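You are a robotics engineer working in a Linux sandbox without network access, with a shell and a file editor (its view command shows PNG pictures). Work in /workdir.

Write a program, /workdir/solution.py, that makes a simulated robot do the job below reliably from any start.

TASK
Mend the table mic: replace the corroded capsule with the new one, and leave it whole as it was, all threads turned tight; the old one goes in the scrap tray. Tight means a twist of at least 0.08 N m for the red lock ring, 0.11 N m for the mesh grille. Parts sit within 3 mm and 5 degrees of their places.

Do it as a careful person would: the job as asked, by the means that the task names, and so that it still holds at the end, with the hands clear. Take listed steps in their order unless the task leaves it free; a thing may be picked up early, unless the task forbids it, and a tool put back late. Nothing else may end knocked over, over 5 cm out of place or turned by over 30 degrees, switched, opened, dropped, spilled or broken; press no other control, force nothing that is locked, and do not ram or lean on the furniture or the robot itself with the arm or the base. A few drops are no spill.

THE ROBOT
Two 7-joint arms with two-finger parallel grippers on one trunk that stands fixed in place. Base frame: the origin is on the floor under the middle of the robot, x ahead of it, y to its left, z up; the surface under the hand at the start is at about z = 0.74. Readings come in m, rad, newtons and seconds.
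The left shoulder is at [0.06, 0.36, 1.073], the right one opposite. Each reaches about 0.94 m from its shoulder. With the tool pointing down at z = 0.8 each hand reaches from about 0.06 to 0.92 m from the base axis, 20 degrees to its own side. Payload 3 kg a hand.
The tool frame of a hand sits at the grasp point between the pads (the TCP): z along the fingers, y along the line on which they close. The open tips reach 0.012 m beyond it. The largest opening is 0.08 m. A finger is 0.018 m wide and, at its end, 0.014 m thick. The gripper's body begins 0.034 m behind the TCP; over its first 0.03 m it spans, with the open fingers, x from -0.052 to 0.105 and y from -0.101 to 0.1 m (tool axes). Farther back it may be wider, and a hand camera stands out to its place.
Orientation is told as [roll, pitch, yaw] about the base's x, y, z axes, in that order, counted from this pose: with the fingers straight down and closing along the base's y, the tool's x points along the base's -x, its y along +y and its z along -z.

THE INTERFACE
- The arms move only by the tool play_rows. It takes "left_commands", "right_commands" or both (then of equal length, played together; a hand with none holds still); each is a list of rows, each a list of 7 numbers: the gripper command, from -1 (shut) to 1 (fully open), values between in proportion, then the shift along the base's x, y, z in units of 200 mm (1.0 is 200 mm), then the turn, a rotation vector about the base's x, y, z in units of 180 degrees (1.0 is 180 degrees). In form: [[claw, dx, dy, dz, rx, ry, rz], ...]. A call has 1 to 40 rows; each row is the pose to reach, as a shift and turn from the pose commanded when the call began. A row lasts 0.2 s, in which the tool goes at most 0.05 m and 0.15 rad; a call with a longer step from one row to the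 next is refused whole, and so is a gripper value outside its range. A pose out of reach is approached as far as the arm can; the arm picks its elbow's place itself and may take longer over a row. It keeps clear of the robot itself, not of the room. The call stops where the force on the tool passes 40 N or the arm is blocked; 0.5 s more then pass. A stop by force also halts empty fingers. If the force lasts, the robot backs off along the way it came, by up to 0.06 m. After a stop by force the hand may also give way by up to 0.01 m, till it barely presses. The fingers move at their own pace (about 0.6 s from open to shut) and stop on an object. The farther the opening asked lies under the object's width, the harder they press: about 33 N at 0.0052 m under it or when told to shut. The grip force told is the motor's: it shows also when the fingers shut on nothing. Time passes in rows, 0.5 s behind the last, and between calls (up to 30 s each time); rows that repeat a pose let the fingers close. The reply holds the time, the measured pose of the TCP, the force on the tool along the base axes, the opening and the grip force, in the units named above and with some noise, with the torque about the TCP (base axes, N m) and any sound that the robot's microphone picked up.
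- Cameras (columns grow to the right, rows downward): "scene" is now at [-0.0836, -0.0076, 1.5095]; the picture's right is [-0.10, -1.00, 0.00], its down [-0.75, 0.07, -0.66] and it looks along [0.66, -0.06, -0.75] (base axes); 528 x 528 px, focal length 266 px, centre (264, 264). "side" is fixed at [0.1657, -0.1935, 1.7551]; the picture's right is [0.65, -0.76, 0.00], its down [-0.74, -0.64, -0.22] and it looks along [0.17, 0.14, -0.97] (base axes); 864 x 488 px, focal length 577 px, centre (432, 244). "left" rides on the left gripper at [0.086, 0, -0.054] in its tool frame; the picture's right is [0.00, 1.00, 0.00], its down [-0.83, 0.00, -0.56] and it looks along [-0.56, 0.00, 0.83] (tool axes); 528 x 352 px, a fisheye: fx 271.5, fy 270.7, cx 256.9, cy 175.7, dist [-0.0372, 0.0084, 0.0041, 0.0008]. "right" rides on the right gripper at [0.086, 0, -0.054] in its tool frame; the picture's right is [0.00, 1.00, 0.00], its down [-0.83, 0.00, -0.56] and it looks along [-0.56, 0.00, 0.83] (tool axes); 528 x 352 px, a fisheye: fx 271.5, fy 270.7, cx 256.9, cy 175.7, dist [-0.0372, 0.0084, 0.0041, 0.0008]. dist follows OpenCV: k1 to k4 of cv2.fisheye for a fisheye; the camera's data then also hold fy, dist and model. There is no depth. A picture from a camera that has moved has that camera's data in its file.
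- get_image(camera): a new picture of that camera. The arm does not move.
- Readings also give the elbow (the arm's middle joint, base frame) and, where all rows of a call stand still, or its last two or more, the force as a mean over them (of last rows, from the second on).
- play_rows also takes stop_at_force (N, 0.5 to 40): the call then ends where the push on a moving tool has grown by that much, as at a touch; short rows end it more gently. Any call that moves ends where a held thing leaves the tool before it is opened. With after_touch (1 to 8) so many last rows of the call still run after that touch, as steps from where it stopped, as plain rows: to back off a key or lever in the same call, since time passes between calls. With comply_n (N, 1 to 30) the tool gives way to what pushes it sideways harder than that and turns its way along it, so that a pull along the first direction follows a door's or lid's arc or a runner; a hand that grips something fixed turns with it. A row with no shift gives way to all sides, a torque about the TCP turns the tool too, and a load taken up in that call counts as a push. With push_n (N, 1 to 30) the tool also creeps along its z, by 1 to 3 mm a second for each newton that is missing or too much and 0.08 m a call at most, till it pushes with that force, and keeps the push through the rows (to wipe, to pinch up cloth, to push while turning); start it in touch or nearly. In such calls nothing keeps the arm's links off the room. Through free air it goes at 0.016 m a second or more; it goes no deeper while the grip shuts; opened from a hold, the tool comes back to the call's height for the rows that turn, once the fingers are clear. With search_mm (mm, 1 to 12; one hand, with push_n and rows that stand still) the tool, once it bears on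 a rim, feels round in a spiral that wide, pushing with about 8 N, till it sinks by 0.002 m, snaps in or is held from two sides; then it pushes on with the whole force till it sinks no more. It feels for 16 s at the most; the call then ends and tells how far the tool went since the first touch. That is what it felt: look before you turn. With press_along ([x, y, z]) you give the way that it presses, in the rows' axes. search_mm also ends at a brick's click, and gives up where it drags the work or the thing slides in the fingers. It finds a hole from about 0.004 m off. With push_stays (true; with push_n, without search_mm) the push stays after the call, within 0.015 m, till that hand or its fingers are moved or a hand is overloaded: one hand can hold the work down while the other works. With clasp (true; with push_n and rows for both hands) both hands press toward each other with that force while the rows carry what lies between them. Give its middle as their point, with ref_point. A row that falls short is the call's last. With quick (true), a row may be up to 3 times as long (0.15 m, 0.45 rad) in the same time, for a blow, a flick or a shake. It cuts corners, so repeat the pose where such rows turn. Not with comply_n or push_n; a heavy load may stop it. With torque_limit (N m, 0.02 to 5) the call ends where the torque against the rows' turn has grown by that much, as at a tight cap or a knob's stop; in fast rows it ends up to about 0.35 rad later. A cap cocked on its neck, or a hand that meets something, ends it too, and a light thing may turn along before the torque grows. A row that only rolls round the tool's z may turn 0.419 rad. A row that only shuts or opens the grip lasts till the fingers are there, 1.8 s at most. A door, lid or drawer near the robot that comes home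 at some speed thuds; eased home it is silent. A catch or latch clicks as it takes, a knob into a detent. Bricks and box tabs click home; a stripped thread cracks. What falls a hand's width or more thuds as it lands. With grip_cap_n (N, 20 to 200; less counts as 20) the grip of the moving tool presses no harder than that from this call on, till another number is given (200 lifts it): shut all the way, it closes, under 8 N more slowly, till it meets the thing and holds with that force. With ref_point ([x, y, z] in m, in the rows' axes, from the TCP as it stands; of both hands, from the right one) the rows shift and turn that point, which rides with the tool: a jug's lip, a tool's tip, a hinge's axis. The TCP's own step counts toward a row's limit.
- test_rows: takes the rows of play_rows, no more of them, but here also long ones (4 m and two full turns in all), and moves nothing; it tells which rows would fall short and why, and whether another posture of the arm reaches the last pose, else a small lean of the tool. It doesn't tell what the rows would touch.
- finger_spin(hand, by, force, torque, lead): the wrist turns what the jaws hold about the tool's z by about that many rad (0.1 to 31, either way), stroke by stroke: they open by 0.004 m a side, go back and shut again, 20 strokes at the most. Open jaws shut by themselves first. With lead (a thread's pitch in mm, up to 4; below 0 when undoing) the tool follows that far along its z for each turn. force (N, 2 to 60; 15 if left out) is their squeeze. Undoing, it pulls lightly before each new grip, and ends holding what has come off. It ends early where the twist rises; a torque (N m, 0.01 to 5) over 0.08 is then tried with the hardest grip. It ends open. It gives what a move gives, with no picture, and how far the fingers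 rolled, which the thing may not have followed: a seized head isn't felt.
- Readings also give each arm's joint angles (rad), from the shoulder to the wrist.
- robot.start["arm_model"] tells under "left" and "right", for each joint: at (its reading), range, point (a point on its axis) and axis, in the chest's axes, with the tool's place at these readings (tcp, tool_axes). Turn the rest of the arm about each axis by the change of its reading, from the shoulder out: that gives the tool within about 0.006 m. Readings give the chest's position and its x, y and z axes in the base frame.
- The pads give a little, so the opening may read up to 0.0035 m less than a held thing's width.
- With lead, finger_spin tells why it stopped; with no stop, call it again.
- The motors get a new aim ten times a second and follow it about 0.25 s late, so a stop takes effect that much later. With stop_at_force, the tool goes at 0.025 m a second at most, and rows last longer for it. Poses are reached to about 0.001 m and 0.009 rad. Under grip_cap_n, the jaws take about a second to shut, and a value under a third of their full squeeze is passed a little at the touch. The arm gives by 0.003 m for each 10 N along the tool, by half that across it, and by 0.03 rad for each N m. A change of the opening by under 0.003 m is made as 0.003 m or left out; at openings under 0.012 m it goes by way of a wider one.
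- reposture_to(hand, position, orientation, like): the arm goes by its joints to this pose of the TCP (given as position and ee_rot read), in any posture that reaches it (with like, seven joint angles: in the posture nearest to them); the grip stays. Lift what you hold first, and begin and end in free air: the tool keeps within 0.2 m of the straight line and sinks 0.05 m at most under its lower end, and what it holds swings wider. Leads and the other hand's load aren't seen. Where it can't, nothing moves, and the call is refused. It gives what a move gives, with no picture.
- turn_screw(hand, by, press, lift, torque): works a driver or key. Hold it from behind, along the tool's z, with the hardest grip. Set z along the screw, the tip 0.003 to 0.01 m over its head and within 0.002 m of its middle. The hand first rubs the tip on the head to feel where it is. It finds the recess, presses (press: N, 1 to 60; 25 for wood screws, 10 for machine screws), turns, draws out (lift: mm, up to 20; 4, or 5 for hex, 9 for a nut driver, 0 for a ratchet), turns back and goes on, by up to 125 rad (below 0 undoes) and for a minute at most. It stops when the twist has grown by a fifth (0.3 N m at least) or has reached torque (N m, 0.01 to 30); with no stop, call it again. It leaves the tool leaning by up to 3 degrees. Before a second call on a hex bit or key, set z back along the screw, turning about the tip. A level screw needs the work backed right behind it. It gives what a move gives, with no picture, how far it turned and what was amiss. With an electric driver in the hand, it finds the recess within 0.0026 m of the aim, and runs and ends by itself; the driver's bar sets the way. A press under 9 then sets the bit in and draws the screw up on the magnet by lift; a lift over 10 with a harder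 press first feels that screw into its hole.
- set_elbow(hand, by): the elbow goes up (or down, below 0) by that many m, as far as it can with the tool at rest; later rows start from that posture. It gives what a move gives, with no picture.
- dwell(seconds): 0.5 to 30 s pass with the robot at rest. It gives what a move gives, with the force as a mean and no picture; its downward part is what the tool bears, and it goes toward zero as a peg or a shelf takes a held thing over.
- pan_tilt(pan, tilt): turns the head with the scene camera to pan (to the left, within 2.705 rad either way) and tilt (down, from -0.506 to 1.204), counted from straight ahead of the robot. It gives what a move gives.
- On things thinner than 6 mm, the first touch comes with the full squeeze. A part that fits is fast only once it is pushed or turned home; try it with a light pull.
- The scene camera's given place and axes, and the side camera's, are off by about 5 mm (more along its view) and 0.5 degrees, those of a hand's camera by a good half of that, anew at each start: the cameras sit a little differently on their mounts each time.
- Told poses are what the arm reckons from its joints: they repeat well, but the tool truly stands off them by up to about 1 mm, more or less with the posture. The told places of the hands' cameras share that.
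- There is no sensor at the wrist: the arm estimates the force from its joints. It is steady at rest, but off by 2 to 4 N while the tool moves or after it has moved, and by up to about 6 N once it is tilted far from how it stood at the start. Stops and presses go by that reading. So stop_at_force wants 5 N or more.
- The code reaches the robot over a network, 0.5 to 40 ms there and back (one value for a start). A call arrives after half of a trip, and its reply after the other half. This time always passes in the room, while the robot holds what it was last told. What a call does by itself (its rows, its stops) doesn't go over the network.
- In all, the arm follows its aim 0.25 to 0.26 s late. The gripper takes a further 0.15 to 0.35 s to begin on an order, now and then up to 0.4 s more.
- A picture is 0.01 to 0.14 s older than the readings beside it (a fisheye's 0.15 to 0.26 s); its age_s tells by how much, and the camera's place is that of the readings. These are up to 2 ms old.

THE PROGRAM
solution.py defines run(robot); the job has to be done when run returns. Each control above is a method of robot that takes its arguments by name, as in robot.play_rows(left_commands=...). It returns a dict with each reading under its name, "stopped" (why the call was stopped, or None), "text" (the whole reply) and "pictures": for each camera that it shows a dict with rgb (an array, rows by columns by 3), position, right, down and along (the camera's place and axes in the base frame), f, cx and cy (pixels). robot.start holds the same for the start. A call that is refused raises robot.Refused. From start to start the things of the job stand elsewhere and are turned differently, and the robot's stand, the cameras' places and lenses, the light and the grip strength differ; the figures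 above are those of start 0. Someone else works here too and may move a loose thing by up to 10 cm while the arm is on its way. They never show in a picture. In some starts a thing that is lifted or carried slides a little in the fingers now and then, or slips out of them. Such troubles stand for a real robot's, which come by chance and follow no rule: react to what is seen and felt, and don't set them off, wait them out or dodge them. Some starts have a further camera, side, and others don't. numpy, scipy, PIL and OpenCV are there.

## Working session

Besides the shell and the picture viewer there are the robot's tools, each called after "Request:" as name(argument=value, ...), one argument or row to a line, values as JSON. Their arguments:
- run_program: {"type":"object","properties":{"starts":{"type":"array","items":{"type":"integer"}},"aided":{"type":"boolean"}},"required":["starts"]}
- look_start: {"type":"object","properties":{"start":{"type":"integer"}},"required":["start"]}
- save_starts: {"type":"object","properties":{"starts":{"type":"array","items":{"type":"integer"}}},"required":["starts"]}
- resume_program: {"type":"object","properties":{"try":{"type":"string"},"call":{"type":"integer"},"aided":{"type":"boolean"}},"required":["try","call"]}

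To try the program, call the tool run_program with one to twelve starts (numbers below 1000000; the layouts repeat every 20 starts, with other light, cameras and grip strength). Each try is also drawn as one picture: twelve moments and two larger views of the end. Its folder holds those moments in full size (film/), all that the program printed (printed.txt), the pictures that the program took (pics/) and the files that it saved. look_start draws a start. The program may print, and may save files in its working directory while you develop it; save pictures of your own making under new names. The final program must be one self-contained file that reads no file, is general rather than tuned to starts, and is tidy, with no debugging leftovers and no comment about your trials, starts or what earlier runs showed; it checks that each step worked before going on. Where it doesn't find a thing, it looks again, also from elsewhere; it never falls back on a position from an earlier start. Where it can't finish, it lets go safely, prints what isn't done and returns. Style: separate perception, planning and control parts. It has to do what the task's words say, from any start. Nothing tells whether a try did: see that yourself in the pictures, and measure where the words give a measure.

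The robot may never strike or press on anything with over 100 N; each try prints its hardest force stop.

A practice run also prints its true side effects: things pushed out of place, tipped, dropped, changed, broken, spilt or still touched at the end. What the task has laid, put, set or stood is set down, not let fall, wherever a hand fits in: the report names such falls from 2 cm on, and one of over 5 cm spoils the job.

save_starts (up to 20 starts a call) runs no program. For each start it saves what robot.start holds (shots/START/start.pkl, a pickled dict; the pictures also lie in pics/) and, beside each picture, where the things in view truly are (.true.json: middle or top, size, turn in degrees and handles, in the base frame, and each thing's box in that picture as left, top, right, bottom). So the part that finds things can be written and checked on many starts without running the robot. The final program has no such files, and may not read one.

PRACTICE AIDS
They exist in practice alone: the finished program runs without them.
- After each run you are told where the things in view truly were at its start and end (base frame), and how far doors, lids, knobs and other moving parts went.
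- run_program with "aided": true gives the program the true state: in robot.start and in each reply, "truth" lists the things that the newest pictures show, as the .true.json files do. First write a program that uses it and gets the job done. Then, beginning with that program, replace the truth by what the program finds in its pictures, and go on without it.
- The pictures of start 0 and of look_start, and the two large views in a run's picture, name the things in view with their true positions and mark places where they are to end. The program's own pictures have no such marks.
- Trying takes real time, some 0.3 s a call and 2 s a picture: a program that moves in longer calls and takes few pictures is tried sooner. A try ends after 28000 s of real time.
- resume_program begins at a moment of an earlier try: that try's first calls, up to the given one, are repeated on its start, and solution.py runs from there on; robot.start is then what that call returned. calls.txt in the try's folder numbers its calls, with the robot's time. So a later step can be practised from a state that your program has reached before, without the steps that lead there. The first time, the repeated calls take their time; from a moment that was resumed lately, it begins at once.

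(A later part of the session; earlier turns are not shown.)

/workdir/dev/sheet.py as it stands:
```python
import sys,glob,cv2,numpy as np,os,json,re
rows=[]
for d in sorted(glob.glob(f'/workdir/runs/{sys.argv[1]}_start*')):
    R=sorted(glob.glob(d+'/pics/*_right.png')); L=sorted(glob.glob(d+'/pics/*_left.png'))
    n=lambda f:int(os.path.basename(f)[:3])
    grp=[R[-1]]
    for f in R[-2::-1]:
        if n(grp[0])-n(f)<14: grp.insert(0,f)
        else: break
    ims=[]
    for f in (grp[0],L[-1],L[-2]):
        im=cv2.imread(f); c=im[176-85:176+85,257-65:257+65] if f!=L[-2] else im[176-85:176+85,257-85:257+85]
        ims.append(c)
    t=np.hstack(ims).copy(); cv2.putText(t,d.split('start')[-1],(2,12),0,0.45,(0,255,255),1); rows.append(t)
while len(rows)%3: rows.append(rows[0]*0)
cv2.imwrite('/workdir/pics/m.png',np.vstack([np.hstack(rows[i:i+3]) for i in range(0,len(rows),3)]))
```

```bash
cd /workdir; sed -n 1,520p solution.py
```

```text
"""Mend the table mic: swap its corroded capsule for the new one and close it up again."""
import contextlib
import itertools
import re
from collections import namedtuple

import cv2
import numpy as np
from scipy.spatial.transform import Rotation

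# ======================================================================================
# Geometry
# ======================================================================================

MM = 0.001
DEG = np.pi / 180
TURN = 2 * np.pi
UP = np.array([0.0, 0.0, 1.0])
FINGERS_DOWN = np.diag([-1.0, 1.0, -1.0])


class Setback(Exception):
    """A step did not work out; it may be tried again."""


class NoWay(Setback):
    """None of the plans for a step is within reach."""


class Lost(Setback):
    """A part is not where it was last known to be."""

    def __init__(self, body, message):
        super().__init__(message)
        self.body = body


def unit(v):
    return v / np.maximum(np.linalg.norm(v, axis=-1, keepdims=True), 1e-12)


def rotation(vector):
    return Rotation.from_rotvec(vector).as_matrix()


def level(heading):
    return np.array([np.cos(heading), np.sin(heading), 0.0])


def heading_of(v):
    return np.arctan2(v[1], v[0])


def angle_between(a, b):
    return np.arctan2(np.linalg.norm(np.cross(a, b)), a @ b)


def swing(a, b):
    """The shortest rotation that takes direction a to direction b."""
    return rotation(unit(np.cross(a, b)) * angle_between(a, b))


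def apart(p, q):
    """Distance in the horizontal plane."""
    return np.linalg.norm((np.asarray(p) - q)[..., :2], axis=-1)


def cheapest(rated):
    """The items of (cost, item) pairs, from the cheapest on."""
    return [item for _, item in sorted(rated, key=lambda pair: pair[0])]


class Pose:
    """A hand's pose: the TCP, an unwrapped yaw, and a lean in the yawed frame.

    The hand camera faces the way of the yaw; a positive pitch lifts the camera's side.
    """

    def __init__(self, position, yaw, pitch=0.0, roll=0.0):
        self.position = np.array(position, float)
        self.angles = np.array([yaw, pitch, roll], float)
        self.yaw = yaw
        self.axes = rotation(UP * yaw) @ rotation([roll, pitch, 0.0]) @ FINGERS_DOWN

    @staticmethod
    def of(position, axes, near_yaw):
        turned = axes @ FINGERS_DOWN
        _, _, z, w = Rotation.from_matrix(turned).as_quat()
        yaw = 2 * np.arctan2(z, w)
        yaw += TURN * np.round((near_yaw - yaw) / TURN)
        roll, pitch, _ = Rotation.from_matrix(rotation(-UP * yaw) @ turned).as_rotvec()
        return Pose(position, yaw, pitch, roll)

    def shifted(self, by):
        return Pose(self.position + by, *self.angles)

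    def at_height(self, z):
        return self.shifted(UP * (z - self.position[2]))

    def yawed(self, yaw):
        return Pose(self.position, yaw, *self.angles[1:])

    def toward(self, other, share):
        return Pose(self.position + share * (other.position - self.position),
                    *(self.angles + share * (other.angles - self.angles)))

    def is_near(self, other, distance, angle):
        return (np.linalg.norm(other.position - self.position) < distance
                and np.abs(other.angles - self.angles).max() < angle)

    def to_base(self, points):
        return self.position + points @ self.axes.T

    def to_tool(self, points):
        return (points - self.position) @ self.axes


def between(poses, step, turn):
    """Poses that lead from the first through the others, no farther apart than a step and a turn."""
    path = []
    for start, end in zip(poses, poses[1:]):
        count = int(np.ceil(max(np.linalg.norm(end.position - start.position) / step,
                                np.linalg.norm(end.angles - start.angles) / turn, 1e-6)))
        path += [start.toward(end, (i + 1) / count) for i in range(count)]
    return path


def carrying(held, base, yaw):
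    """The pose in which a part, given in the tool frame, stands upright with its bottom at base."""
    roll, pitch, _ = Rotation.from_matrix(swing(FINGERS_DOWN @ held.axis, UP)).as_rotvec()
    return Pose(base - Pose(base, yaw, pitch, roll).axes @ held.base, yaw, pitch, roll)


# ======================================================================================
# The things and the hand
# ======================================================================================

class Shape:
    """A solid of revolution.

    Its section runs from the axis out along the bottom, up, and back to the axis. Each
    corner is (radius, height, whether it shows as an edge, colour from there on), in mm.
    """

    CELL = 0.1 * MM

    def __init__(self, *corners):
        self.section = np.array([c[:2] for c in corners]) * MM
        self.creases = [c[2] for c in corners]
        self.colours = [c[3] for c in corners]
        self.radius, self.height = self.section.max(0)
        run = np.diff(self.section, axis=0)
        self.lengths = np.linalg.norm(run, axis=1)
        self.normals = unit(run[:, ::-1] * [1, -1])
        cells = np.round(self.section / self.CELL).astype(np.int32) + [0, 1]
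        filled = cv2.fillPoly(np.zeros(cells.max(0)[::-1] + 2, np.uint8), [cells], 1)
        self.filled = cv2.erode(filled, np.ones((5, 5))) > 0
        circles = [a + (b - a) * share for a, b, length in zip(self.section, self.section[1:], self.lengths)
                   for share in np.arange(0, 1, 9 * MM / length)]
        self.cloud = np.array([r * level(angle) + UP * h for r, h in circles
                               for angle in np.arange(0, TURN, TURN / max(8, min(24, int(r / MM))))])

    def holds(self, radius, height):
        row = np.clip(np.round(height / self.CELL).astype(int) + 1, 0, self.filled.shape[0] - 1)
        return self.filled[row, np.minimum(np.round(radius / self.CELL).astype(int), self.filled.shape[1] - 1)]


def capsule_shape(colour):
    return Shape((0, 0, 0, "dark"), (6.1, 0, 1, "dark"), (6.1, 9.3, 0, colour), (11.3, 9.3, 1, colour),
                 (11.3, 12.5, 1, colour), (8.3, 12.5, 0, colour), (8.3, 35, 1, None), (0, 35, 0, None))


SHAPES = {
    "mic": Shape((0, 0, 0, None), (55, 0, 1, "dark"), (55, 7.5, 0, "dark"), (19.2, 13, 0, None), (21.9, 35, 0, None),
                 (21.9, 71.7, 1, "gold"), (21.9, 76.1, 1, None), (21.9, 84.8, 1, None), (18.5, 84.8, 0, "gold"),
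                 (18.5, 93.7, 1, "gold"), (11.5, 93.7, 0, "gold"), (11.5, 103.5, 1, "gold"), (7.5, 103.5, 1, None),
                 (7.5, 93, 0, None), (0, 93, 0, None)),
    "grille": Shape((0, 56, 0, None), (19, 56, 0, None), (19, 0, 0, None), (22, 0, 1, None), (22, 13, 1, None),
                    (21.5, 13.1, 0, "grey"), (21.5, 56.3, 1, "grey"), (22.2, 57.5, 0, "grey"), (22.2, 58.4, 0, "grey"),
                    (19, 62.6, 0, "grey"), (14, 65.8, 0, "grey"), (7, 67.9, 0, "grey"), (0, 68.5, 0, None)),
    "foam": Shape((0, 21, 0, None), (9, 21, 0, None), (9, 0, 1, "gold"), (16.5, 0, 1, "gold"),
                  (16.5, 25.6, 0, "gold"), (13.1, 30.2, 0, "gold"), (0, 30.2, 0, None)),
    "ring": Shape((8.7, 10, 0, None), (12, 10, 0, None), (12, 0, 1, "red"), (16.3, 0, 1, "red"),
                  (16.3, 13.3, 1, "red"), (8.7, 13.3, 1, None), (8.7, 10, 0, None)),
    "new capsule": capsule_shape("gold"),
    "old capsule": capsule_shape("olive"),
    "nest": Shape((7, 0, 0, None), (16.5, 0, 1, "wood"), (16.5, 10, 1, "wood"), (7, 10, 1, None), (7, 0, 0, None)),
}

Part = namedtuple("Part", [
    "colour",  # what it is looked for by
    "seat",  # the height of its bottom over the mic's foot when it is home
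    "play",  # how much higher it rests before it is screwed or pressed home
    "entry",  # the height of its bottom at which the close fit begins
    "free",  # the fingers stay above this height of it
    "width",  # where it is held
    "slope",  # of its axis when it lies on its side
    "squash",  # for a soft part, how far it is squeezed; the fingers shut all the way on the others
])
PARTS = {
    "grille": Part("grey", 84.7 * MM, 3 * MM, 94 * MM, 36 * MM, 43 * MM, 0, None),
    "foam": Part("gold", 109.3 * MM, 0, 129 * MM, 8 * MM, 32.5 * MM, 0, 2.5 * MM),
    "ring": Part("red", 96 * MM, 3 * MM, 119 * MM, 2 * MM, 31.5 * MM, 0, None),
    "old capsule": Part("olive", 94.1 * MM, 1.3 * MM, 103.4 * MM, 14.5 * MM, 16.4 * MM, -7.6 * DEG, None),
    "new capsule": Part("gold", 94.1 * MM, 1.3 * MM, 103.4 * MM, 14.5 * MM, 16.4 * MM, -7.6 * DEG, None),
}
CLEAR_MATCH = {"grille": 0.17, "foam": 0.4, "ring": 0.28, "old capsule": 0.2, "new capsule": 0.16, "nest": 0.3}
THREADED, THREAD_TURNS, THREAD_PITCH = ("grille", "ring"), 3, 1 * MM
ASSEMBLY = ["new capsule", "ring", "foam", "grille"]


def sticks(name, rise):
    """Whether a part that rests so far over its seat has not slid down as far as it should."""
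    return rise > PARTS[name].play + 2.5 * MM


class Body:
    """A thing in its place: the middle of its bottom and the direction of its axis."""

    def __init__(self, name, base, axis=UP):
        self.name, self.shape = name, SHAPES[name]
        self.base, self.axis = np.array(base, float), unit(np.array(axis, float))

    @property
    def middle(self):
        return self.point(self.shape.height / 2)

    @property
    def stands(self):
        return abs(self.axis[2]) > 0.5

    @property
    def is_upside_down(self):
        return self.axis[2] < -0.5

    @property
    def lowest(self):
        radius, height = self.shape.section.T
        return self.base[2] + (height * self.axis[2] - radius * np.hypot(*self.axis[:2])).min()

    def point(self, height):
        return self.base + self.axis * height

    def rests_like(self, other):
        """Whether this is in about the same place as another and the same way up."""
        return apart(self.middle, other.middle) < 20 * MM and abs(self.axis[2] - other.axis[2]) < 0.5

    def moved(self, shift, turn=(0, 0, 0)):
        axis = rotation(turn) @ self.axis
        return Body(self.name, self.middle + shift - axis * self.shape.height / 2, axis)

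    def in_tool(self, pose):
        return Body(self.name, pose.to_tool(self.base), self.axis @ pose.axes)

    def in_base(self, pose):
        return Body(self.name, pose.to_base(self.base), pose.axes @ self.axis)

    def cloud(self):
        return self.base + self.shape.cloud @ swing(UP, self.axis + 1e-9).T

    def distance(self, points):
        """From the points to the cylinder that encloses this body."""
        radius, height = self.polar(points)
        half = self.shape.height / 2
        return np.hypot(np.maximum(radius - self.shape.radius, 0), np.maximum(np.abs(height - half) - half, 0))

    def polar(self, points):
        offset = points - self.base
        height = offset @ self.axis
        return np.sqrt(np.maximum((offset * offset).sum(-1) - height ** 2, 0)), height

    def hides(self, points, eye):
        """Which of the points lie behind this body, seen from the eye."""
        rays = unit(eye - points)
        span = np.hypot(self.shape.radius, self.shape.height / 2)
        nearest = ((self.middle - points) * rays).sum(1)
        hidden = np.linalg.norm(points + rays * nearest[:, None] - self.middle, axis=1) < span
        hidden &= nearest > -span
        steps = np.maximum(nearest[hidden] - span, 1.5 * MM)[:, None] + np.arange(0, 2 * span, 1.2 * MM)
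        march = points[hidden, None] + rays[hidden, None] * steps[..., None]
        hidden[hidden] = self.shape.holds(*self.polar(march)).any(1)
        return hidden

    def _frame(self, eye):
        offset = eye - self.base
        front = unit(offset - self.axis * (offset @ self.axis) + 1e-9 * np.array([1.0, 2.0, 3.0]))
        return front, np.cross(self.axis, front), offset @ front, offset @ self.axis

    def outline(self, eye, spacing):
        """Points and tangents on the creases and the silhouette, seen from the eye."""
        shape, (front, side, eye_out, eye_up) = self.shape, self._frame(eye)
        points, tangents = [], []

        def facing(segment, angle):
            (r, h), (nr, nh) = shape.section[segment], shape.normals[segment]
            return nr * (eye_out * np.cos(angle) - r) + nh * (eye_up - h) > 0

        for i, ((r, h), (nr, nh)) in enumerate(zip(shape.section, shape.normals)):
            if i and r:
                angle = np.linspace(0, TURN, int(max(12, TURN * r / spacing)), endpoint=False)
                before, after = facing(i - 1, angle), facing(i, angle)
                angle = angle[before | after if shape.creases[i] else before != after][:, None]
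                points.append(self.point(h) + r * (np.cos(angle) * front + np.sin(angle) * side))
                tangents.append(np.cos(angle) * side - np.sin(angle) * front)
            cosine = (r - nh * (eye_up - h) / nr) / eye_out if nr > 0.1 else 2
            count = int(shape.lengths[i] / spacing + 0.5)
            if abs(cosine) < 1 and count:
                run = shape.section[i + 1] - shape.section[i]
                along = shape.section[i] + run * (np.arange(count)[:, None] + 0.5) / count
                for sine in np.sqrt(1 - cosine ** 2) * np.array([1, -1]):
                    frame = np.array([cosine * front + sine * side, self.axis])
                    points.append(self.base + along @ frame)
                    tangents.append(np.tile(unit(run @ frame), (count, 1)))
        return np.vstack(points), np.vstack(tangents)

    def skin(self, eye, spacing):
        """Points on the coloured faces that are turned to the eye, and their colours."""
        shape, (front, side, _, _) = self.shape, self._frame(eye)
        points, colours = [], []
        for i, colour in enumerate(shape.colours[:-1]):
            count = int(shape.lengths[i] / spacing + 0.7) if colour else 0
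            for share in (np.arange(count) + 0.5) / max(count, 1):
                r, h = shape.section[i] + share * (shape.section[i + 1] - shape.section[i])
                angle = np.linspace(0, TURN, int(TURN * r / spacing) + 1, endpoint=False)[:, None]
                out = np.cos(angle) * front + np.sin(angle) * side
                ring = self.point(h) + r * out
                normal = shape.normals[i, 0] * out + shape.normals[i, 1] * self.axis
                points.append(ring[(unit(eye - ring) * normal).sum(1) > 0.3])
                colours += [colour] * len(points[-1])
        return np.vstack(points), np.array(colours)


class Hand:
    """A gripper in its place, as boxes in the tool frame."""

    CAMERA = np.array([86.0, 0.0, -54.0]) * MM
    GAZE = unit(np.array([-0.56, 0.0, 0.83]))
    TIP, HALF_FINGER, WIDEST = 12 * MM, 9 * MM, 80 * MM
    BODY = np.array([[(-52, -101, -66), (105, 101, -34)], [(-56, -56, -280), (56, 56, -66)]]) * MM
    CORNERS = np.array(list(itertools.product((0, 1), repeat=3)))

    def __init__(self, pose, opening):
        self.pose, self.opening = pose, opening

    def fingers(self):
        half = self.opening / 2 / MM
        boxes = [[(-9, half, -12), (9, half + 14, 12)], [(-9, half + 4, -36), (9, half + 26, -8)]]
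        return np.array(boxes + [np.sort(np.array(box) * [1, -1, 1], axis=0) for box in boxes]) * MM

    def boxes(self):
        return np.concatenate([self.fingers(), self.BODY])

    def corners(self):
        """The corners of each box, in the base frame."""
        boxes = self.boxes()
        return self.pose.to_base(boxes[:, :1] + self.CORNERS * (boxes[:, 1:] - boxes[:, :1]))

    def cloud(self):
        points = []
        for low, high in self.boxes():
            ticks = [np.linspace(a, b, int((b - a) / 0.025) + 2) for a, b in zip(low, high)]
            points.append(np.stack(np.meshgrid(*ticks), -1).reshape(-1, 3))
        return self.pose.to_base(np.vstack(points))

    def distances(self, points):
        """From each box to the nearest of the points."""
        local, boxes = self.pose.to_tool(points), self.boxes()
        gaps = np.maximum(np.maximum(boxes[:, :1] - local, local - boxes[:, 1:]), 0)
        return np.sqrt((gaps * gaps).sum(-1).min(-1))

    @staticmethod
    def extent(axes, direction):
        """How far the fingertips reach from the TCP in a direction."""
        return Hand.TIP * max(axes[:, 2] @ direction, 0) + Hand.HALF_FINGER * abs(axes[:, 0] @ direction)

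    @staticmethod
    def looking_at(target, distance, yaw, pitch):
        """The pose in which the camera has the target in the middle of its picture."""
        return Pose(target - Pose(target, yaw, pitch).axes @ (Hand.CAMERA + Hand.GAZE * distance), yaw, pitch)

    def hides(self, points, eye):
        """Which of the points lie behind the fingers or the palm, seen from the eye."""
        start, end = self.pose.to_tool(points), self.pose.to_tool(eye)
        run = end - start + 1e-12
        hidden = np.zeros(len(points), bool)
        palm = np.array([(-38, -104, -130), (40, 104, -33)]) * MM
        for low, high in [*self.fingers(), palm]:
            a, b = (low - 1.5 * MM - start) / run, (high + 1.5 * MM - start) / run
            enter, leave = np.minimum(a, b).max(1), np.maximum(a, b).min(1)
            hidden |= (enter < leave) & (leave > 0) & (enter < 1)
        return hidden


class Slab:
    """A level rectangle: its middle, the heading of its short sides, and its half sizes."""

    def __init__(self, centre, heading, half):
        self.centre, self.heading, self.half = np.array(centre, float), heading, np.array(half)
        self.axes = rotation(UP * heading)[:, :2]

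    def local(self, points):
        return (points - self.centre) @ self.axes

    def margin(self, points):
        """How far inside the edge points are; negative outside."""
        return (self.half - np.abs(self.local(points))).min(-1)

    def grid(self, step, margin):
        x, y = (np.linspace(-h, h, int(2 * h / step) + 1) for h in self.half - margin)
        return self.centre + np.array(list(itertools.product(x, y))) @ self.axes.T


class Bench:
    """What is known of the table top."""

    BOARD_HALF, BOARD_THICKNESS = np.array([150, 285]) * MM, 9 * MM
    LEAFLET_FOOT, LEAFLET_LEAN = 204 * MM, 25 * DEG  # from the middle of the board, level with its top
    TRAY_HALF, TRAY_RIM, TRAY_FLOOR = np.array([40, 50]) * MM, 22 * MM, 4 * MM

    def __init__(self, board):
        self.board, self.tray, self.mic = board, None, None
        self.mounted = ["old capsule", "ring", "foam", "grille"]
        self.loose = {}

    def floor(self, points, doubt=0.0):
        """The height of the table, the board or the tray at some points; within the doubt, the higher one."""
        height = self.board.centre[2] - self.BOARD_THICKNESS * (self.board.margin(points) < -doubt)
        return height + (self.TRAY_FLOOR * (self.tray.margin(points) > -doubt) if self.tray else 0)

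    def ground(self, points, doubt=0.0):
        """The height of what things at some points rest on: the floor, or the mic's foot."""
        height = self.floor(points, doubt)
        if self.mic is not None:
            height = height + np.interp(apart(points, self.mic) - doubt / 4, *SHAPES["mic"].section[3:1:-1].T, right=0)
        return height

    def before_leaflet(self, points):
        """How far points are before, over or beside the slanted leaflet that stands behind the board."""
        height, local = points[..., 2] - self.board.centre[2], self.board.local(points)
        ahead = (self.LEAFLET_FOOT - local[..., 0]) * np.cos(self.LEAFLET_LEAN) + height * np.sin(self.LEAFLET_LEAN)
        return np.max([ahead, height - 0.256, np.abs(local[..., 1]) - 0.21], axis=0)

    def offers_prop(self, place, name):
        """Whether there is anything near a place that a part could lean on."""
        gaps = [abs(self.board.margin(place)), self.before_leaflet(place)]
        gaps += [body.distance(place) for body in self.bodies(but=name)]
        gaps += [-self.tray.margin(place)] if self.tray else []
        return min(gaps) < SHAPES[name].radius + SHAPES[name].height / 2

    def is_in_tray(self, name):
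        return name in self.loose and self.tray.margin(self.loose[name].middle) > 8 * MM

    def takes(self, name):
        """Whether the next place on the mic is this part's."""
        if not self.mounted:
            return name.endswith("capsule")
        return [name] == ASSEMBLY[len(self.mounted):][:1]

    def seated(self, name, raised=0.0):
        return Body(name, self.mic + UP * (PARTS[name].seat + raised))

    def stack(self, mic=None):
        """The mic and what shows of the parts on it."""
        mic = self.mic if mic is None else mic
        names = ["grille"] if "grille" in self.mounted else self.mounted
        return [Body("mic", mic)] + [Body(name, mic + UP * PARTS[name].seat) for name in names]

    def top(self):
        """The height of the mic with what is on it."""
        return max(body.point(body.shape.height)[2] for body in self.stack(self.board.centre))

    def hover_place(self):
        """Where the bottom of a part waits over the mic."""
        return np.r_[self.mic[:2], self.top() + 12 * MM]

    def tray_cloud(self):
        points = self.tray.grid(3 * MM, 0) if self.tray else np.zeros((0, 3))
        if self.tray:
            points = points[self.tray.margin(points) < 7 * MM][::2]
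            points[:, 2] = self.board.centre[2] + self.TRAY_RIM
        return points

    def bodies(self, but=None):
        return ([] if self.mic is None else self.stack()) + [b for b in self.loose.values() if b.name != but]


# ======================================================================================
# Perception
# ======================================================================================

def ramp(x, low, high):
    return np.clip((x - low) / (high - low), 0, 1)


def sample(image, pixels):
    """Bilinear look-up of an image at an array of pixels."""
    grid = pixels.reshape(-1, pixels.shape[-2], 2).astype(np.float32)
    values = cv2.remap(image, grid, None, cv2.INTER_LINEAR, borderMode=cv2.BORDER_REPLICATE)
    return values.reshape(pixels.shape[:-1] + image.shape[2:])


def colour_cast(rgb):
    """A hand camera's tint, from the white gripper at the foot of a picture that was taken well above the table."""
    height, width = rgb.shape[:2]
    white = np.median(rgb[-height // 25:, width // 4:-width // 4], axis=(0, 1)) + 5
    return np.clip(white / white.mean(), 0.8, 1.25)


class Photo:
    """What is read from a picture's pixels alone: how well they match each colour, and edges."""

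    def __init__(self, rgb):
        rgb = rgb.astype(np.float32)
        height, width = rgb.shape[:2]
        self.size = np.array([width, height])
        rgb *= 90 / max(np.median(rgb[height // 8:-height // 3, width // 5:-width // 5]), 10)
        self.image = cv2.GaussianBlur(rgb, (0, 0), 0.7)
        soft = cv2.GaussianBlur(rgb, (0, 0), 1.1)
        dx, dy = cv2.Sobel(soft, -1, 1, 0) / 8, cv2.Sobel(soft, -1, 0, 1) / 8
        self.tensor = np.dstack([(dx * dx).sum(2), (dx * dy).sum(2), (dy * dy).sum(2)])
```

Request:
run_program(
  starts=[5000,5001,5002,5003,5004,5005,5006,5007,5008,5009,5010,5011],
)

```text
start 5000: the program ran to its end; ended at 836 s after 477 calls; force stops 0; side effects: none; picture: runs/051_start5000/film.png
truly, at the start (base frame, m): new capsule middle [0.346, -0.232, 0.76], turned 147.0 degrees; mesh grille middle [0.32, -0.145, 0.868], turned -90.0 degrees; scrap tray top [0.475, 0.185, 0.753], turned -90.0 degrees; microphone leaflet middle [0.675, -0.025, 0.873], turned -90.0 degrees; scrap tray middle [0.475, 0.185, 0.76], turned -90.0 degrees; table mic middle [0.32, -0.145, 0.8], turned -90.0 degrees; blue project board middle [0.38, -0.025, 0.75], turned -90.0 degrees
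truly, at the end (base frame, m): new capsule middle [0.322, -0.146, 0.86], turned 33.0 degrees; mesh grille middle [0.322, -0.147, 0.868], turned -20.0 degrees; corroded capsule middle [0.478, 0.184, 0.771], turned -77.0 degrees; scrap tray top [0.475, 0.185, 0.753], turned -90.0 degrees; teal band t-shirt middle [0.627, 0.569, 0.776], its own corners (two of the hem, then the upper outer ends) [[0.623, 0.648, 0.745], [0.631, 0.576, 0.745], [0.529, 0.52, 0.745], [0.704, 0.624, 0.745]], the middle of its top edge [0.604, 0.485, 0.749], 21% lying open; shirt basket middle [0.618, 0.572, 0.785], turned 180.0 degrees; cooler cool button middle [0.648, -0.7, 0.76], slid to -0.0 (shut 0.0, open 0.001); cooler speed button middle [0.618, -0.731, 0.76], slid to -0.0 (shut 0.0, open 0.001); cooler swing button middle [0.677, -0.669, 0.76], slid to -0.0 (shut 0.0, open 0.001)
truly, parts that move: cooler swing button slides from 0 (shut) to 1 (open) mm: -0 at the start, -0 to -0 on the way, -0 at the end; cooler cool button slides from 0 (shut) to 1 (open) mm: -0 at the start, -0 to -0 on the way, -0 at the end; cooler speed button slides from 0 (shut) to 1 (open) mm: -0 at the start, -0 to -0 on the way, -0 at the end
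Setback: the new capsule had to be moved for a better grip
The ring is tight at 0.50 N m.
Setback: the grille does not sit in the hand as it was taken
Setback: the grille slipped out of the fingers
The grille is tight at 0.43 N m.
The mic is mended.

start 5001: the program ran to its end; ended at 894 s after 535 calls; force stops 0; side effects: none; picture: runs/051_start5001/film.png
truly, at the start (base frame, m): new capsule middle [0.601, -0.247, 0.751], turned -68.0 degrees; mesh grille middle [0.42, -0.045, 0.868], turned -90.0 degrees; scrap tray top [0.575, 0.285, 0.753], turned -90.0 degrees; blue project board middle [0.48, 0.075, 0.75], turned -90.0 degrees; scrap tray middle [0.575, 0.285, 0.76], turned -90.0 degrees; microphone leaflet middle [0.775, 0.075, 0.873], turned -90.0 degrees; table mic middle [0.42, -0.045, 0.8], turned -90.0 degrees
truly, at the end (base frame, m): new capsule middle [0.419, -0.044, 0.86], turned 151.0 degrees; mesh grille middle [0.419, -0.044, 0.868], turned -52.0 degrees; corroded capsule middle [0.576, 0.285, 0.771], turned -88.0 degrees; scrap tray top [0.576, 0.285, 0.753], turned -90.0 degrees; scrap tray middle [0.576, 0.285, 0.76], turned -90.0 degrees
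truly, parts that move: cooler swing button slides from 0 (shut) to 1 (open) mm: -0 at the start, -0 to -0 on the way, -0 at the end; cooler cool button slides from 0 (shut) to 1 (open) mm: -0 at the start, -0 to -0 on the way, -0 at the end; cooler speed button slides from 0 (shut) to 1 (open) mm: -0 at the start, -0 to -0 on the way, -0 at the end; seventh cooler louvre turns from 0 (shut) to 35 (open) degrees: 0 at the start, 0 to 0 on the way, 0 at the end; sixth cooler louvre turns from 0 (shut) to 35 (open) degrees: 0 at the start, 0 to 0 on the way, 0 at the end; cooler power button slides from 0 (shut) to 1 (open) mm: -0 at the start, -0 to -0 on the way, -0 at the end; fifth cooler louvre turns from 0 (shut) to 35 (open) degrees: 0 at the start, 0 to 0 on the way, 0 at the end; fourth cooler louvre turns from 0 (shut) to 35 (open) degrees: 0 at the start, 0 to 0 on the way, 0 at the end
Setback: the new capsule slipped out of the fingers
The ring is tight at 0.50 N m.
Setback: the grille slipped out of the fingers
The grille is tight at 0.48 N m.
The mic is mended.

start 5002: the program ran to its end; ended at 1062 s after 604 calls; force stops 0; side effects: none; picture: runs/051_start5002/film.png
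truly, at the start (base frame, m): new capsule middle [0.414, -0.297, 0.76], turned 146.0 degrees; mesh grille middle [0.32, -0.145, 0.868], turned -90.0 degrees; scrap tray top [0.475, 0.185, 0.753], turned -90.0 degrees; blue project board middle [0.38, -0.025, 0.75], turned -90.0 degrees; scrap tray middle [0.475, 0.185, 0.76], turned -90.0 degrees; table mic middle [0.32, -0.145, 0.8], turned -90.0 degrees; microphone leaflet middle [0.675, -0.025, 0.873], turned -90.0 degrees
truly, at the end (base frame, m): new capsule middle [0.323, -0.147, 0.86], turned -52.0 degrees; mesh grille middle [0.323, -0.147, 0.868], turned -141.0 degrees; corroded capsule middle [0.471, 0.175, 0.771], turned -90.0 degrees; scrap tray top [0.475, 0.185, 0.753], turned -90.0 degrees; teal band t-shirt middle [0.627, 0.569, 0.776], its own corners (two of the hem, then the upper outer ends) [[0.623, 0.648, 0.745], [0.631, 0.576, 0.745], [0.529, 0.52, 0.745], [0.704, 0.624, 0.745]], the middle of its top edge [0.604, 0.485, 0.749], 21% lying open; shirt basket middle [0.618, 0.572, 0.785], turned 180.0 degrees; cooler cool button middle [0.648, -0.7, 0.76], slid to -0.0 (shut 0.0, open 0.001); cooler speed button middle [0.618, -0.731, 0.76], slid to -0.0 (shut 0.0, open 0.001); cooler swing button middle [0.677, -0.669, 0.76], slid to -0.0 (shut 0.0, open 0.001)
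truly, parts that move: cooler cool button slides from 0 (shut) to 1 (open) mm: -0 at the start, -0 to -0 on the way, -0 at the end; cooler speed button slides from 0 (shut) to 1 (open) mm: -0 at the start, -0 to -0 on the way, -0 at the end; cooler swing button slides from 0 (shut) to 1 (open) mm: -0 at the start, -0 to -0 on the way, -0 at the end; seventh cooler louvre turns from 0 (shut) to 35 (open) degrees: 0 at the start, 0 to 0 on the way, 0 at the end
Setback: the new capsule had to be moved for a better grip
The ring is tight at 0.33 N m.
Setback: the foam is no longer as it was
Setback: the foam slipped out of the fingers
Setback: the grille slipped out of the fingers
Setback: the grille slipped out of the fingers
Setback: the grille had to be moved for a better grip
The grille is tight at 0.45 N m.
The mic is mended.

start 5003: the program ran to its end; ended at 712 s after 419 calls; force stops 0; side effects: none; picture: runs/051_start5003/film.png
truly, at the start (base frame, m): new capsule middle [0.433, -0.1, 0.76], turned -59.0 degrees; mesh grille middle [0.32, 0.005, 0.868], turned -90.0 degrees; scrap tray top [0.475, 0.335, 0.753], turned -90.0 degrees; scrap tray middle [0.475, 0.335, 0.76], turned -90.0 degrees; microphone leaflet middle [0.675, 0.125, 0.873], turned -90.0 degrees; blue project board middle [0.38, 0.125, 0.75], turned -90.0 degrees; table mic middle [0.32, 0.005, 0.8], turned -90.0 degrees; cooler swing button middle [0.677, -0.519, 0.76], slid to -0.0 (shut 0.0, open 0.001)
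truly, at the end (base frame, m): new capsule middle [0.321, 0.005, 0.86], turned -56.0 degrees; mesh grille middle [0.321, 0.005, 0.868], turned -36.0 degrees; corroded capsule middle [0.473, 0.333, 0.771], turned -85.0 degrees; scrap tray top [0.475, 0.334, 0.753], turned -90.0 degrees; scrap tray middle [0.475, 0.334, 0.76], turned -90.0 degrees; cooler power button middle [0.589, -0.613, 0.76], slid to -0.0 (shut 0.0, open 0.001); cooler speed button middle [0.618, -0.582, 0.76], slid to -0.0 (shut 0.0, open 0.001); cooler cool button middle [0.648, -0.55, 0.76], slid to -0.0 (shut 0.0, open 0.001); cooler swing button middle [0.677, -0.519, 0.76], slid to -0.0 (shut 0.0, open 0.001); teal band t-shirt middle [0.628, 0.719, 0.776], its own corners (two of the hem, then the upper outer ends) [[0.623, 0.798, 0.745], [0.631, 0.726, 0.745], [0.529, 0.669, 0.745], [0.704, 0.773, 0.745]], the middle of its top edge [0.605, 0.635, 0.749], 21% lying open; shirt basket middle [0.618, 0.722, 0.785], turned 180.0 degrees
truly, parts that move: cooler swing button slides from 0 (shut) to 1 (open) mm: -0 at the start, -0 to -0 on the way, -0 at the end; cooler power button slides from 0 (shut) to 1 (open) mm: -0 at the start, -0 to -0 on the way, -0 at the end; cooler speed button slides from 0 (shut) to 1 (open) mm: -0 at the start, -0 to -0 on the way, -0 at the end; cooler cool button slides from 0 (shut) to 1 (open) mm: -0 at the start, -0 to -0 on the way, -0 at the end
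Setback: the ring is no longer as it was
The ring is tight at 0.49 N m.
The grille is tight at 0.44 N m.
The mic is mended.

start 5004: the program ran to its end; ended at 715 s after 427 calls; force stops 0; side effects: none; picture: runs/051_start5004/film.png
truly, at the start (base frame, m): new capsule middle [0.605, -0.251, 0.76], turned -135.0 degrees; mesh grille middle [0.47, -0.145, 0.868], turned -90.0 degrees; scrap tray top [0.625, 0.185, 0.753], turned -90.0 degrees; scrap tray middle [0.625, 0.185, 0.76], turned -90.0 degrees; microphone leaflet middle [0.825, -0.025, 0.873], turned -90.0 degrees; table mic middle [0.47, -0.145, 0.8], turned -90.0 degrees; blue project board middle [0.53, -0.025, 0.75], turned -90.0 degrees
truly, at the end (base frame, m): new capsule middle [0.469, -0.14, 0.86], turned -82.0 degrees; mesh grille middle [0.469, -0.14, 0.868], turned -39.0 degrees; corroded capsule middle [0.623, 0.187, 0.771], turned -82.0 degrees; scrap tray top [0.625, 0.185, 0.753], turned -90.0 degrees
Setback: the new capsule had to be moved for a better grip
The ring is tight at 0.37 N m.
The grille is tight at 0.45 N m.
The mic is mended.

start 5005: the program ran to its end; ended at 749 s after 429 calls; force stops 0; side effects: none; picture: runs/051_start5005/film.png
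truly, at the start (base frame, m): new capsule middle [0.483, -0.285, 0.76], turned 126.0 degrees; mesh grille middle [0.42, -0.145, 0.868], turned -90.0 degrees; scrap tray top [0.575, 0.185, 0.753], turned -90.0 degrees; blue project board middle [0.48, -0.025, 0.75], turned -90.0 degrees; table mic middle [0.42, -0.145, 0.8], turned -90.0 degrees; scrap tray middle [0.575, 0.185, 0.76], turned -90.0 degrees
truly, at the end (base frame, m): new capsule middle [0.421, -0.146, 0.86], turned -52.0 degrees; mesh grille middle [0.421, -0.146, 0.868], turned 56.0 degrees; corroded capsule middle [0.575, 0.183, 0.771], turned -89.0 degrees; scrap tray top [0.575, 0.185, 0.753], turned -90.0 degrees; teal band t-shirt middle [0.727, 0.569, 0.776], its own corners (two of the hem, then the upper outer ends) [[0.723, 0.648, 0.745], [0.731, 0.576, 0.745], [0.629, 0.52, 0.745], [0.804, 0.624, 0.745]], the middle of its top edge [0.704, 0.485, 0.749], 21% lying open; shirt basket middle [0.718, 0.572, 0.785], turned 180.0 degrees
Setback: the foam slipped out of the fingers
The ring is tight at 0.37 N m.
Setback: the grille slipped out of the fingers
The grille is tight at 0.56 N m.
The mic is mended.

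start 5006: the program ran to its end; ended at 722 s after 440 calls; force stops 0; side effects: none; picture: runs/051_start5006/film.png
truly, at the start (base frame, m): new capsule middle [0.659, -0.284, 0.76], turned -43.0 degrees; mesh grille middle [0.52, -0.195, 0.868], turned -90.0 degrees; scrap tray top [0.675, 0.135, 0.753], turned -90.0 degrees; scrap tray middle [0.675, 0.135, 0.76], turned -90.0 degrees; table mic middle [0.52, -0.195, 0.8], turned -90.0 degrees; blue project board middle [0.58, -0.075, 0.75], turned -90.0 degrees; microphone leaflet middle [0.875, -0.075, 0.873], turned -90.0 degrees
truly, at the end (base frame, m): new capsule middle [0.52, -0.196, 0.86], turned -58.0 degrees; mesh grille middle [0.52, -0.196, 0.868], turned -42.0 degrees; corroded capsule middle [0.675, 0.127, 0.771], turned -89.0 degrees; scrap tray top [0.675, 0.135, 0.753], turned -90.0 degrees
Setback: the new capsule had to be moved for a better grip
The ring is tight at 0.35 N m.
The grille is tight at 0.52 N m.
The mic is mended.

start 5007: the program ran to its end; ended at 689 s after 396 calls; force stops 0; side effects: none; picture: runs/051_start5007/film.png
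truly, at the start (base frame, m): new capsule middle [0.465, -0.277, 0.76], turned 168.0 degrees; mesh grille middle [0.32, -0.195, 0.868], turned -90.0 degrees; scrap tray top [0.475, 0.135, 0.753], turned -90.0 degrees; microphone leaflet middle [0.675, -0.075, 0.873], turned -90.0 degrees; scrap tray middle [0.475, 0.135, 0.76], turned -90.0 degrees; blue project board middle [0.38, -0.075, 0.75], turned -90.0 degrees; table mic middle [0.32, -0.195, 0.8], turned -90.0 degrees
truly, at the end (base frame, m): new capsule middle [0.318, -0.187, 0.86], turned 30.0 degrees; mesh grille middle [0.318, -0.187, 0.868], turned -58.0 degrees; corroded capsule middle [0.478, 0.132, 0.771], turned -88.0 degrees; scrap tray top [0.475, 0.135, 0.753], turned -90.0 degrees; teal band t-shirt middle [0.627, 0.519, 0.776], its own corners (two of the hem, then the upper outer ends) [[0.623, 0.598, 0.745], [0.631, 0.526, 0.745], [0.529, 0.47, 0.745], [0.704, 0.574, 0.745]], the middle of its top edge [0.604, 0.435, 0.749], 21% lying open; shirt basket middle [0.618, 0.522, 0.785], turned 180.0 degrees
The ring is tight at 0.36 N m.
The grille is tight at 0.54 N m.
The mic is mended.

start 5008: the program ran to its end; ended at 694 s after 406 calls; force stops 0; side effects: none; picture: runs/051_start5008/film.png
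truly, at the start (base frame, m): new capsule middle [0.465, -0.192, 0.76], turned 116.0 degrees; mesh grille middle [0.32, -0.095, 0.868], turned -90.0 degrees; scrap tray top [0.475, 0.235, 0.753], turned -90.0 degrees; microphone leaflet middle [0.675, 0.025, 0.873], turned -90.0 degrees; scrap tray middle [0.475, 0.235, 0.76], turned -90.0 degrees; blue project board middle [0.38, 0.025, 0.75], turned -90.0 degrees; table mic middle [0.32, -0.095, 0.8], turned -90.0 degrees
truly, at the end (base frame, m): new capsule middle [0.32, -0.093, 0.86], turned 57.0 degrees; mesh grille middle [0.32, -0.093, 0.868], turned -27.0 degrees; corroded capsule middle [0.473, 0.236, 0.771], turned -89.0 degrees; scrap tray top [0.475, 0.235, 0.753], turned -90.0 degrees; teal band t-shirt middle [0.628, 0.619, 0.776], its own corners (two of the hem, then the upper outer ends) [[0.623, 0.698, 0.745], [0.631, 0.626, 0.745], [0.529, 0.569, 0.745], [0.704, 0.673, 0.745]], the middle of its top edge [0.604, 0.535, 0.749], 21% lying open; shirt basket middle [0.618, 0.622, 0.785], turned 180.0 degrees; cooler speed button middle [0.618, -0.682, 0.76], slid to -0.0 (shut 0.0, open 0.001); cooler power button middle [0.589, -0.713, 0.76], slid to -0.0 (shut 0.0, open 0.001); cooler cool button middle [0.648, -0.65, 0.76], slid to -0.0 (shut 0.0, open 0.001); cooler swing button middle [0.677, -0.619, 0.76], slid to -0.0 (shut 0.0, open 0.001); scrap tray middle [0.475, 0.235, 0.76], turned -90.0 degrees
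truly, parts that move: cooler speed button slides from 0 (shut) to 1 (open) mm: -0 at the start, -0 to -0 on the way, -0 at the end; cooler power button slides from 0 (shut) to 1 (open) mm: -0 at the start, -0 to -0 on the way, -0 at the end; cooler cool button slides from 0 (shut) to 1 (open) mm: -0 at the start, -0 to -0 on the way, -0 at the end; cooler swing button slides from 0 (shut) to 1 (open) mm: -0 at the start, -0 to -0 on the way, -0 at the end
The ring is tight at 0.32 N m.
The grille is tight at 0.51 N m.
The mic is mended.

start 5009: the program ran to its end; ended at 726 s after 424 calls; force stops 0; side effects: none; picture: runs/051_start5009/film.png
truly, at the start (base frame, m): new capsule middle [0.618, -0.199, 0.76], turned -32.0 degrees; mesh grille middle [0.47, -0.045, 0.868], turned -90.0 degrees; scrap tray top [0.625, 0.285, 0.753], turned -90.0 degrees; blue project board middle [0.53, 0.075, 0.75], turned -90.0 degrees; scrap tray middle [0.625, 0.285, 0.76], turned -90.0 degrees; table mic middle [0.47, -0.045, 0.8], turned -90.0 degrees; microphone leaflet middle [0.825, 0.075, 0.873], turned -90.0 degrees
truly, at the end (base frame, m): new capsule middle [0.469, -0.045, 0.86], turned -47.0 degrees; mesh grille middle [0.469, -0.045, 0.868], turned -45.0 degrees; corroded capsule middle [0.625, 0.287, 0.771], turned -90.0 degrees; scrap tray top [0.625, 0.285, 0.753], turned -90.0 degrees
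truly, parts that move: seventh cooler louvre turns from 0 (shut) to 35 (open) degrees: 0 at the start, 0 to 0 on the way, 0 at the end; sixth cooler louvre turns from 0 (shut) to 35 (open) degrees: 0 at the start, 0 to 0 on the way, 0 at the end
Setback: the new capsule had to be moved for a better grip
The ring is tight at 0.43 N m.
The grille is tight at 0.60 N m.
The mic is mended.

start 5010: the program ran to its end; ended at 679 s after 385 calls; force stops 0; side effects: none; picture: runs/051_start5010/film.png
truly, at the start (base frame, m): new capsule middle [0.479, -0.105, 0.76], turned -49.0 degrees; mesh grille middle [0.37, 0.005, 0.868], turned -90.0 degrees; scrap tray top [0.525, 0.335, 0.753], turned -90.0 degrees; scrap tray middle [0.525, 0.335, 0.76], turned -90.0 degrees; cooler swing button middle [0.727, -0.519, 0.76], slid to -0.0 (shut 0.0, open 0.001); microphone leaflet middle [0.725, 0.125, 0.873], turned -90.0 degrees; cooler cool button middle [0.698, -0.55, 0.76], slid to -0.0 (shut 0.0, open 0.001); cooler speed button middle [0.668, -0.582, 0.76], slid to -0.0 (shut 0.0, open 0.001)
truly, at the end (base frame, m): new capsule middle [0.368, 0.009, 0.86], turned -41.0 degrees; mesh grille middle [0.368, 0.009, 0.868], turned -41.0 degrees; corroded capsule middle [0.526, 0.335, 0.771], turned -86.0 degrees; scrap tray top [0.525, 0.335, 0.753], turned -90.0 degrees; scrap tray middle [0.525, 0.335, 0.76], turned -90.0 degrees; cooler power button middle [0.639, -0.613, 0.76], slid to -0.0 (shut 0.0, open 0.001); cooler speed button middle [0.668, -0.582, 0.76], slid to -0.0 (shut 0.0, open 0.001); cooler cool button middle [0.698, -0.55, 0.76], slid to -0.0 (shut 0.0, open 0.001)
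truly, parts that move: cooler swing button slides from 0 (shut) to 1 (open) mm: -0 at the start, -0 to -0 on the way, -0 at the end; cooler cool button slides from 0 (shut) to 1 (open) mm: -0 at the start, -0 to -0 on the way, -0 at the end; cooler speed button slides from 0 (shut) to 1 (open) mm: -0 at the start, -0 to -0 on the way, -0 at the end; cooler power button slides from 0 (shut) to 1 (open) mm: -0 at the start, -0 to -0 on the way, -0 at the end
The ring is tight at 0.32 N m.
The grille is tight at 0.59 N m.
The mic is mended.

start 5011: the program ran to its end; ended at 726 s after 426 calls; force stops 0; side effects: none; picture: runs/051_start5011/film.png
truly, at the start (base frame, m): new capsule middle [0.632, -0.15, 0.76], turned 146.0 degrees; mesh grille middle [0.47, 0.005, 0.868], turned -90.0 degrees; scrap tray top [0.625, 0.335, 0.753], turned -90.0 degrees; scrap tray middle [0.625, 0.335, 0.76], turned -90.0 degrees; table mic middle [0.47, 0.005, 0.8], turned -90.0 degrees; blue project board middle [0.53, 0.125, 0.75], turned -90.0 degrees; microphone leaflet middle [0.825, 0.125, 0.873], turned -90.0 degrees
truly, at the end (base frame, m): new capsule middle [0.472, 0.004, 0.86], turned -37.0 degrees; mesh grille middle [0.472, 0.004, 0.868], turned -46.0 degrees; corroded capsule middle [0.627, 0.338, 0.771], turned -89.0 degrees; scrap tray top [0.626, 0.335, 0.753], turned -90.0 degrees; scrap tray middle [0.626, 0.335, 0.76], turned -90.0 degrees
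truly, parts that move: seventh cooler louvre turns from 0 (shut) to 35 (open) degrees: 0 at the start, 0 to 0 on the way, 0 at the end; sixth cooler louvre turns from 0 (shut) to 35 (open) degrees: 0 at the start, 0 to 0 on the way, 0 at the end
Setback: the new capsule had to be moved for a better grip
The ring is tight at 0.42 N m.
The grille is tight at 0.40 N m.
The mic is mended.
```

```bash
cd /workdir; cp solution.py dev/final_v2.py; python3 dev/sheet.py 051; ls runs/051_start5002 | head -20
```

```text
calls.txt
film
film.png
pics
printed.txt
solution.py
```

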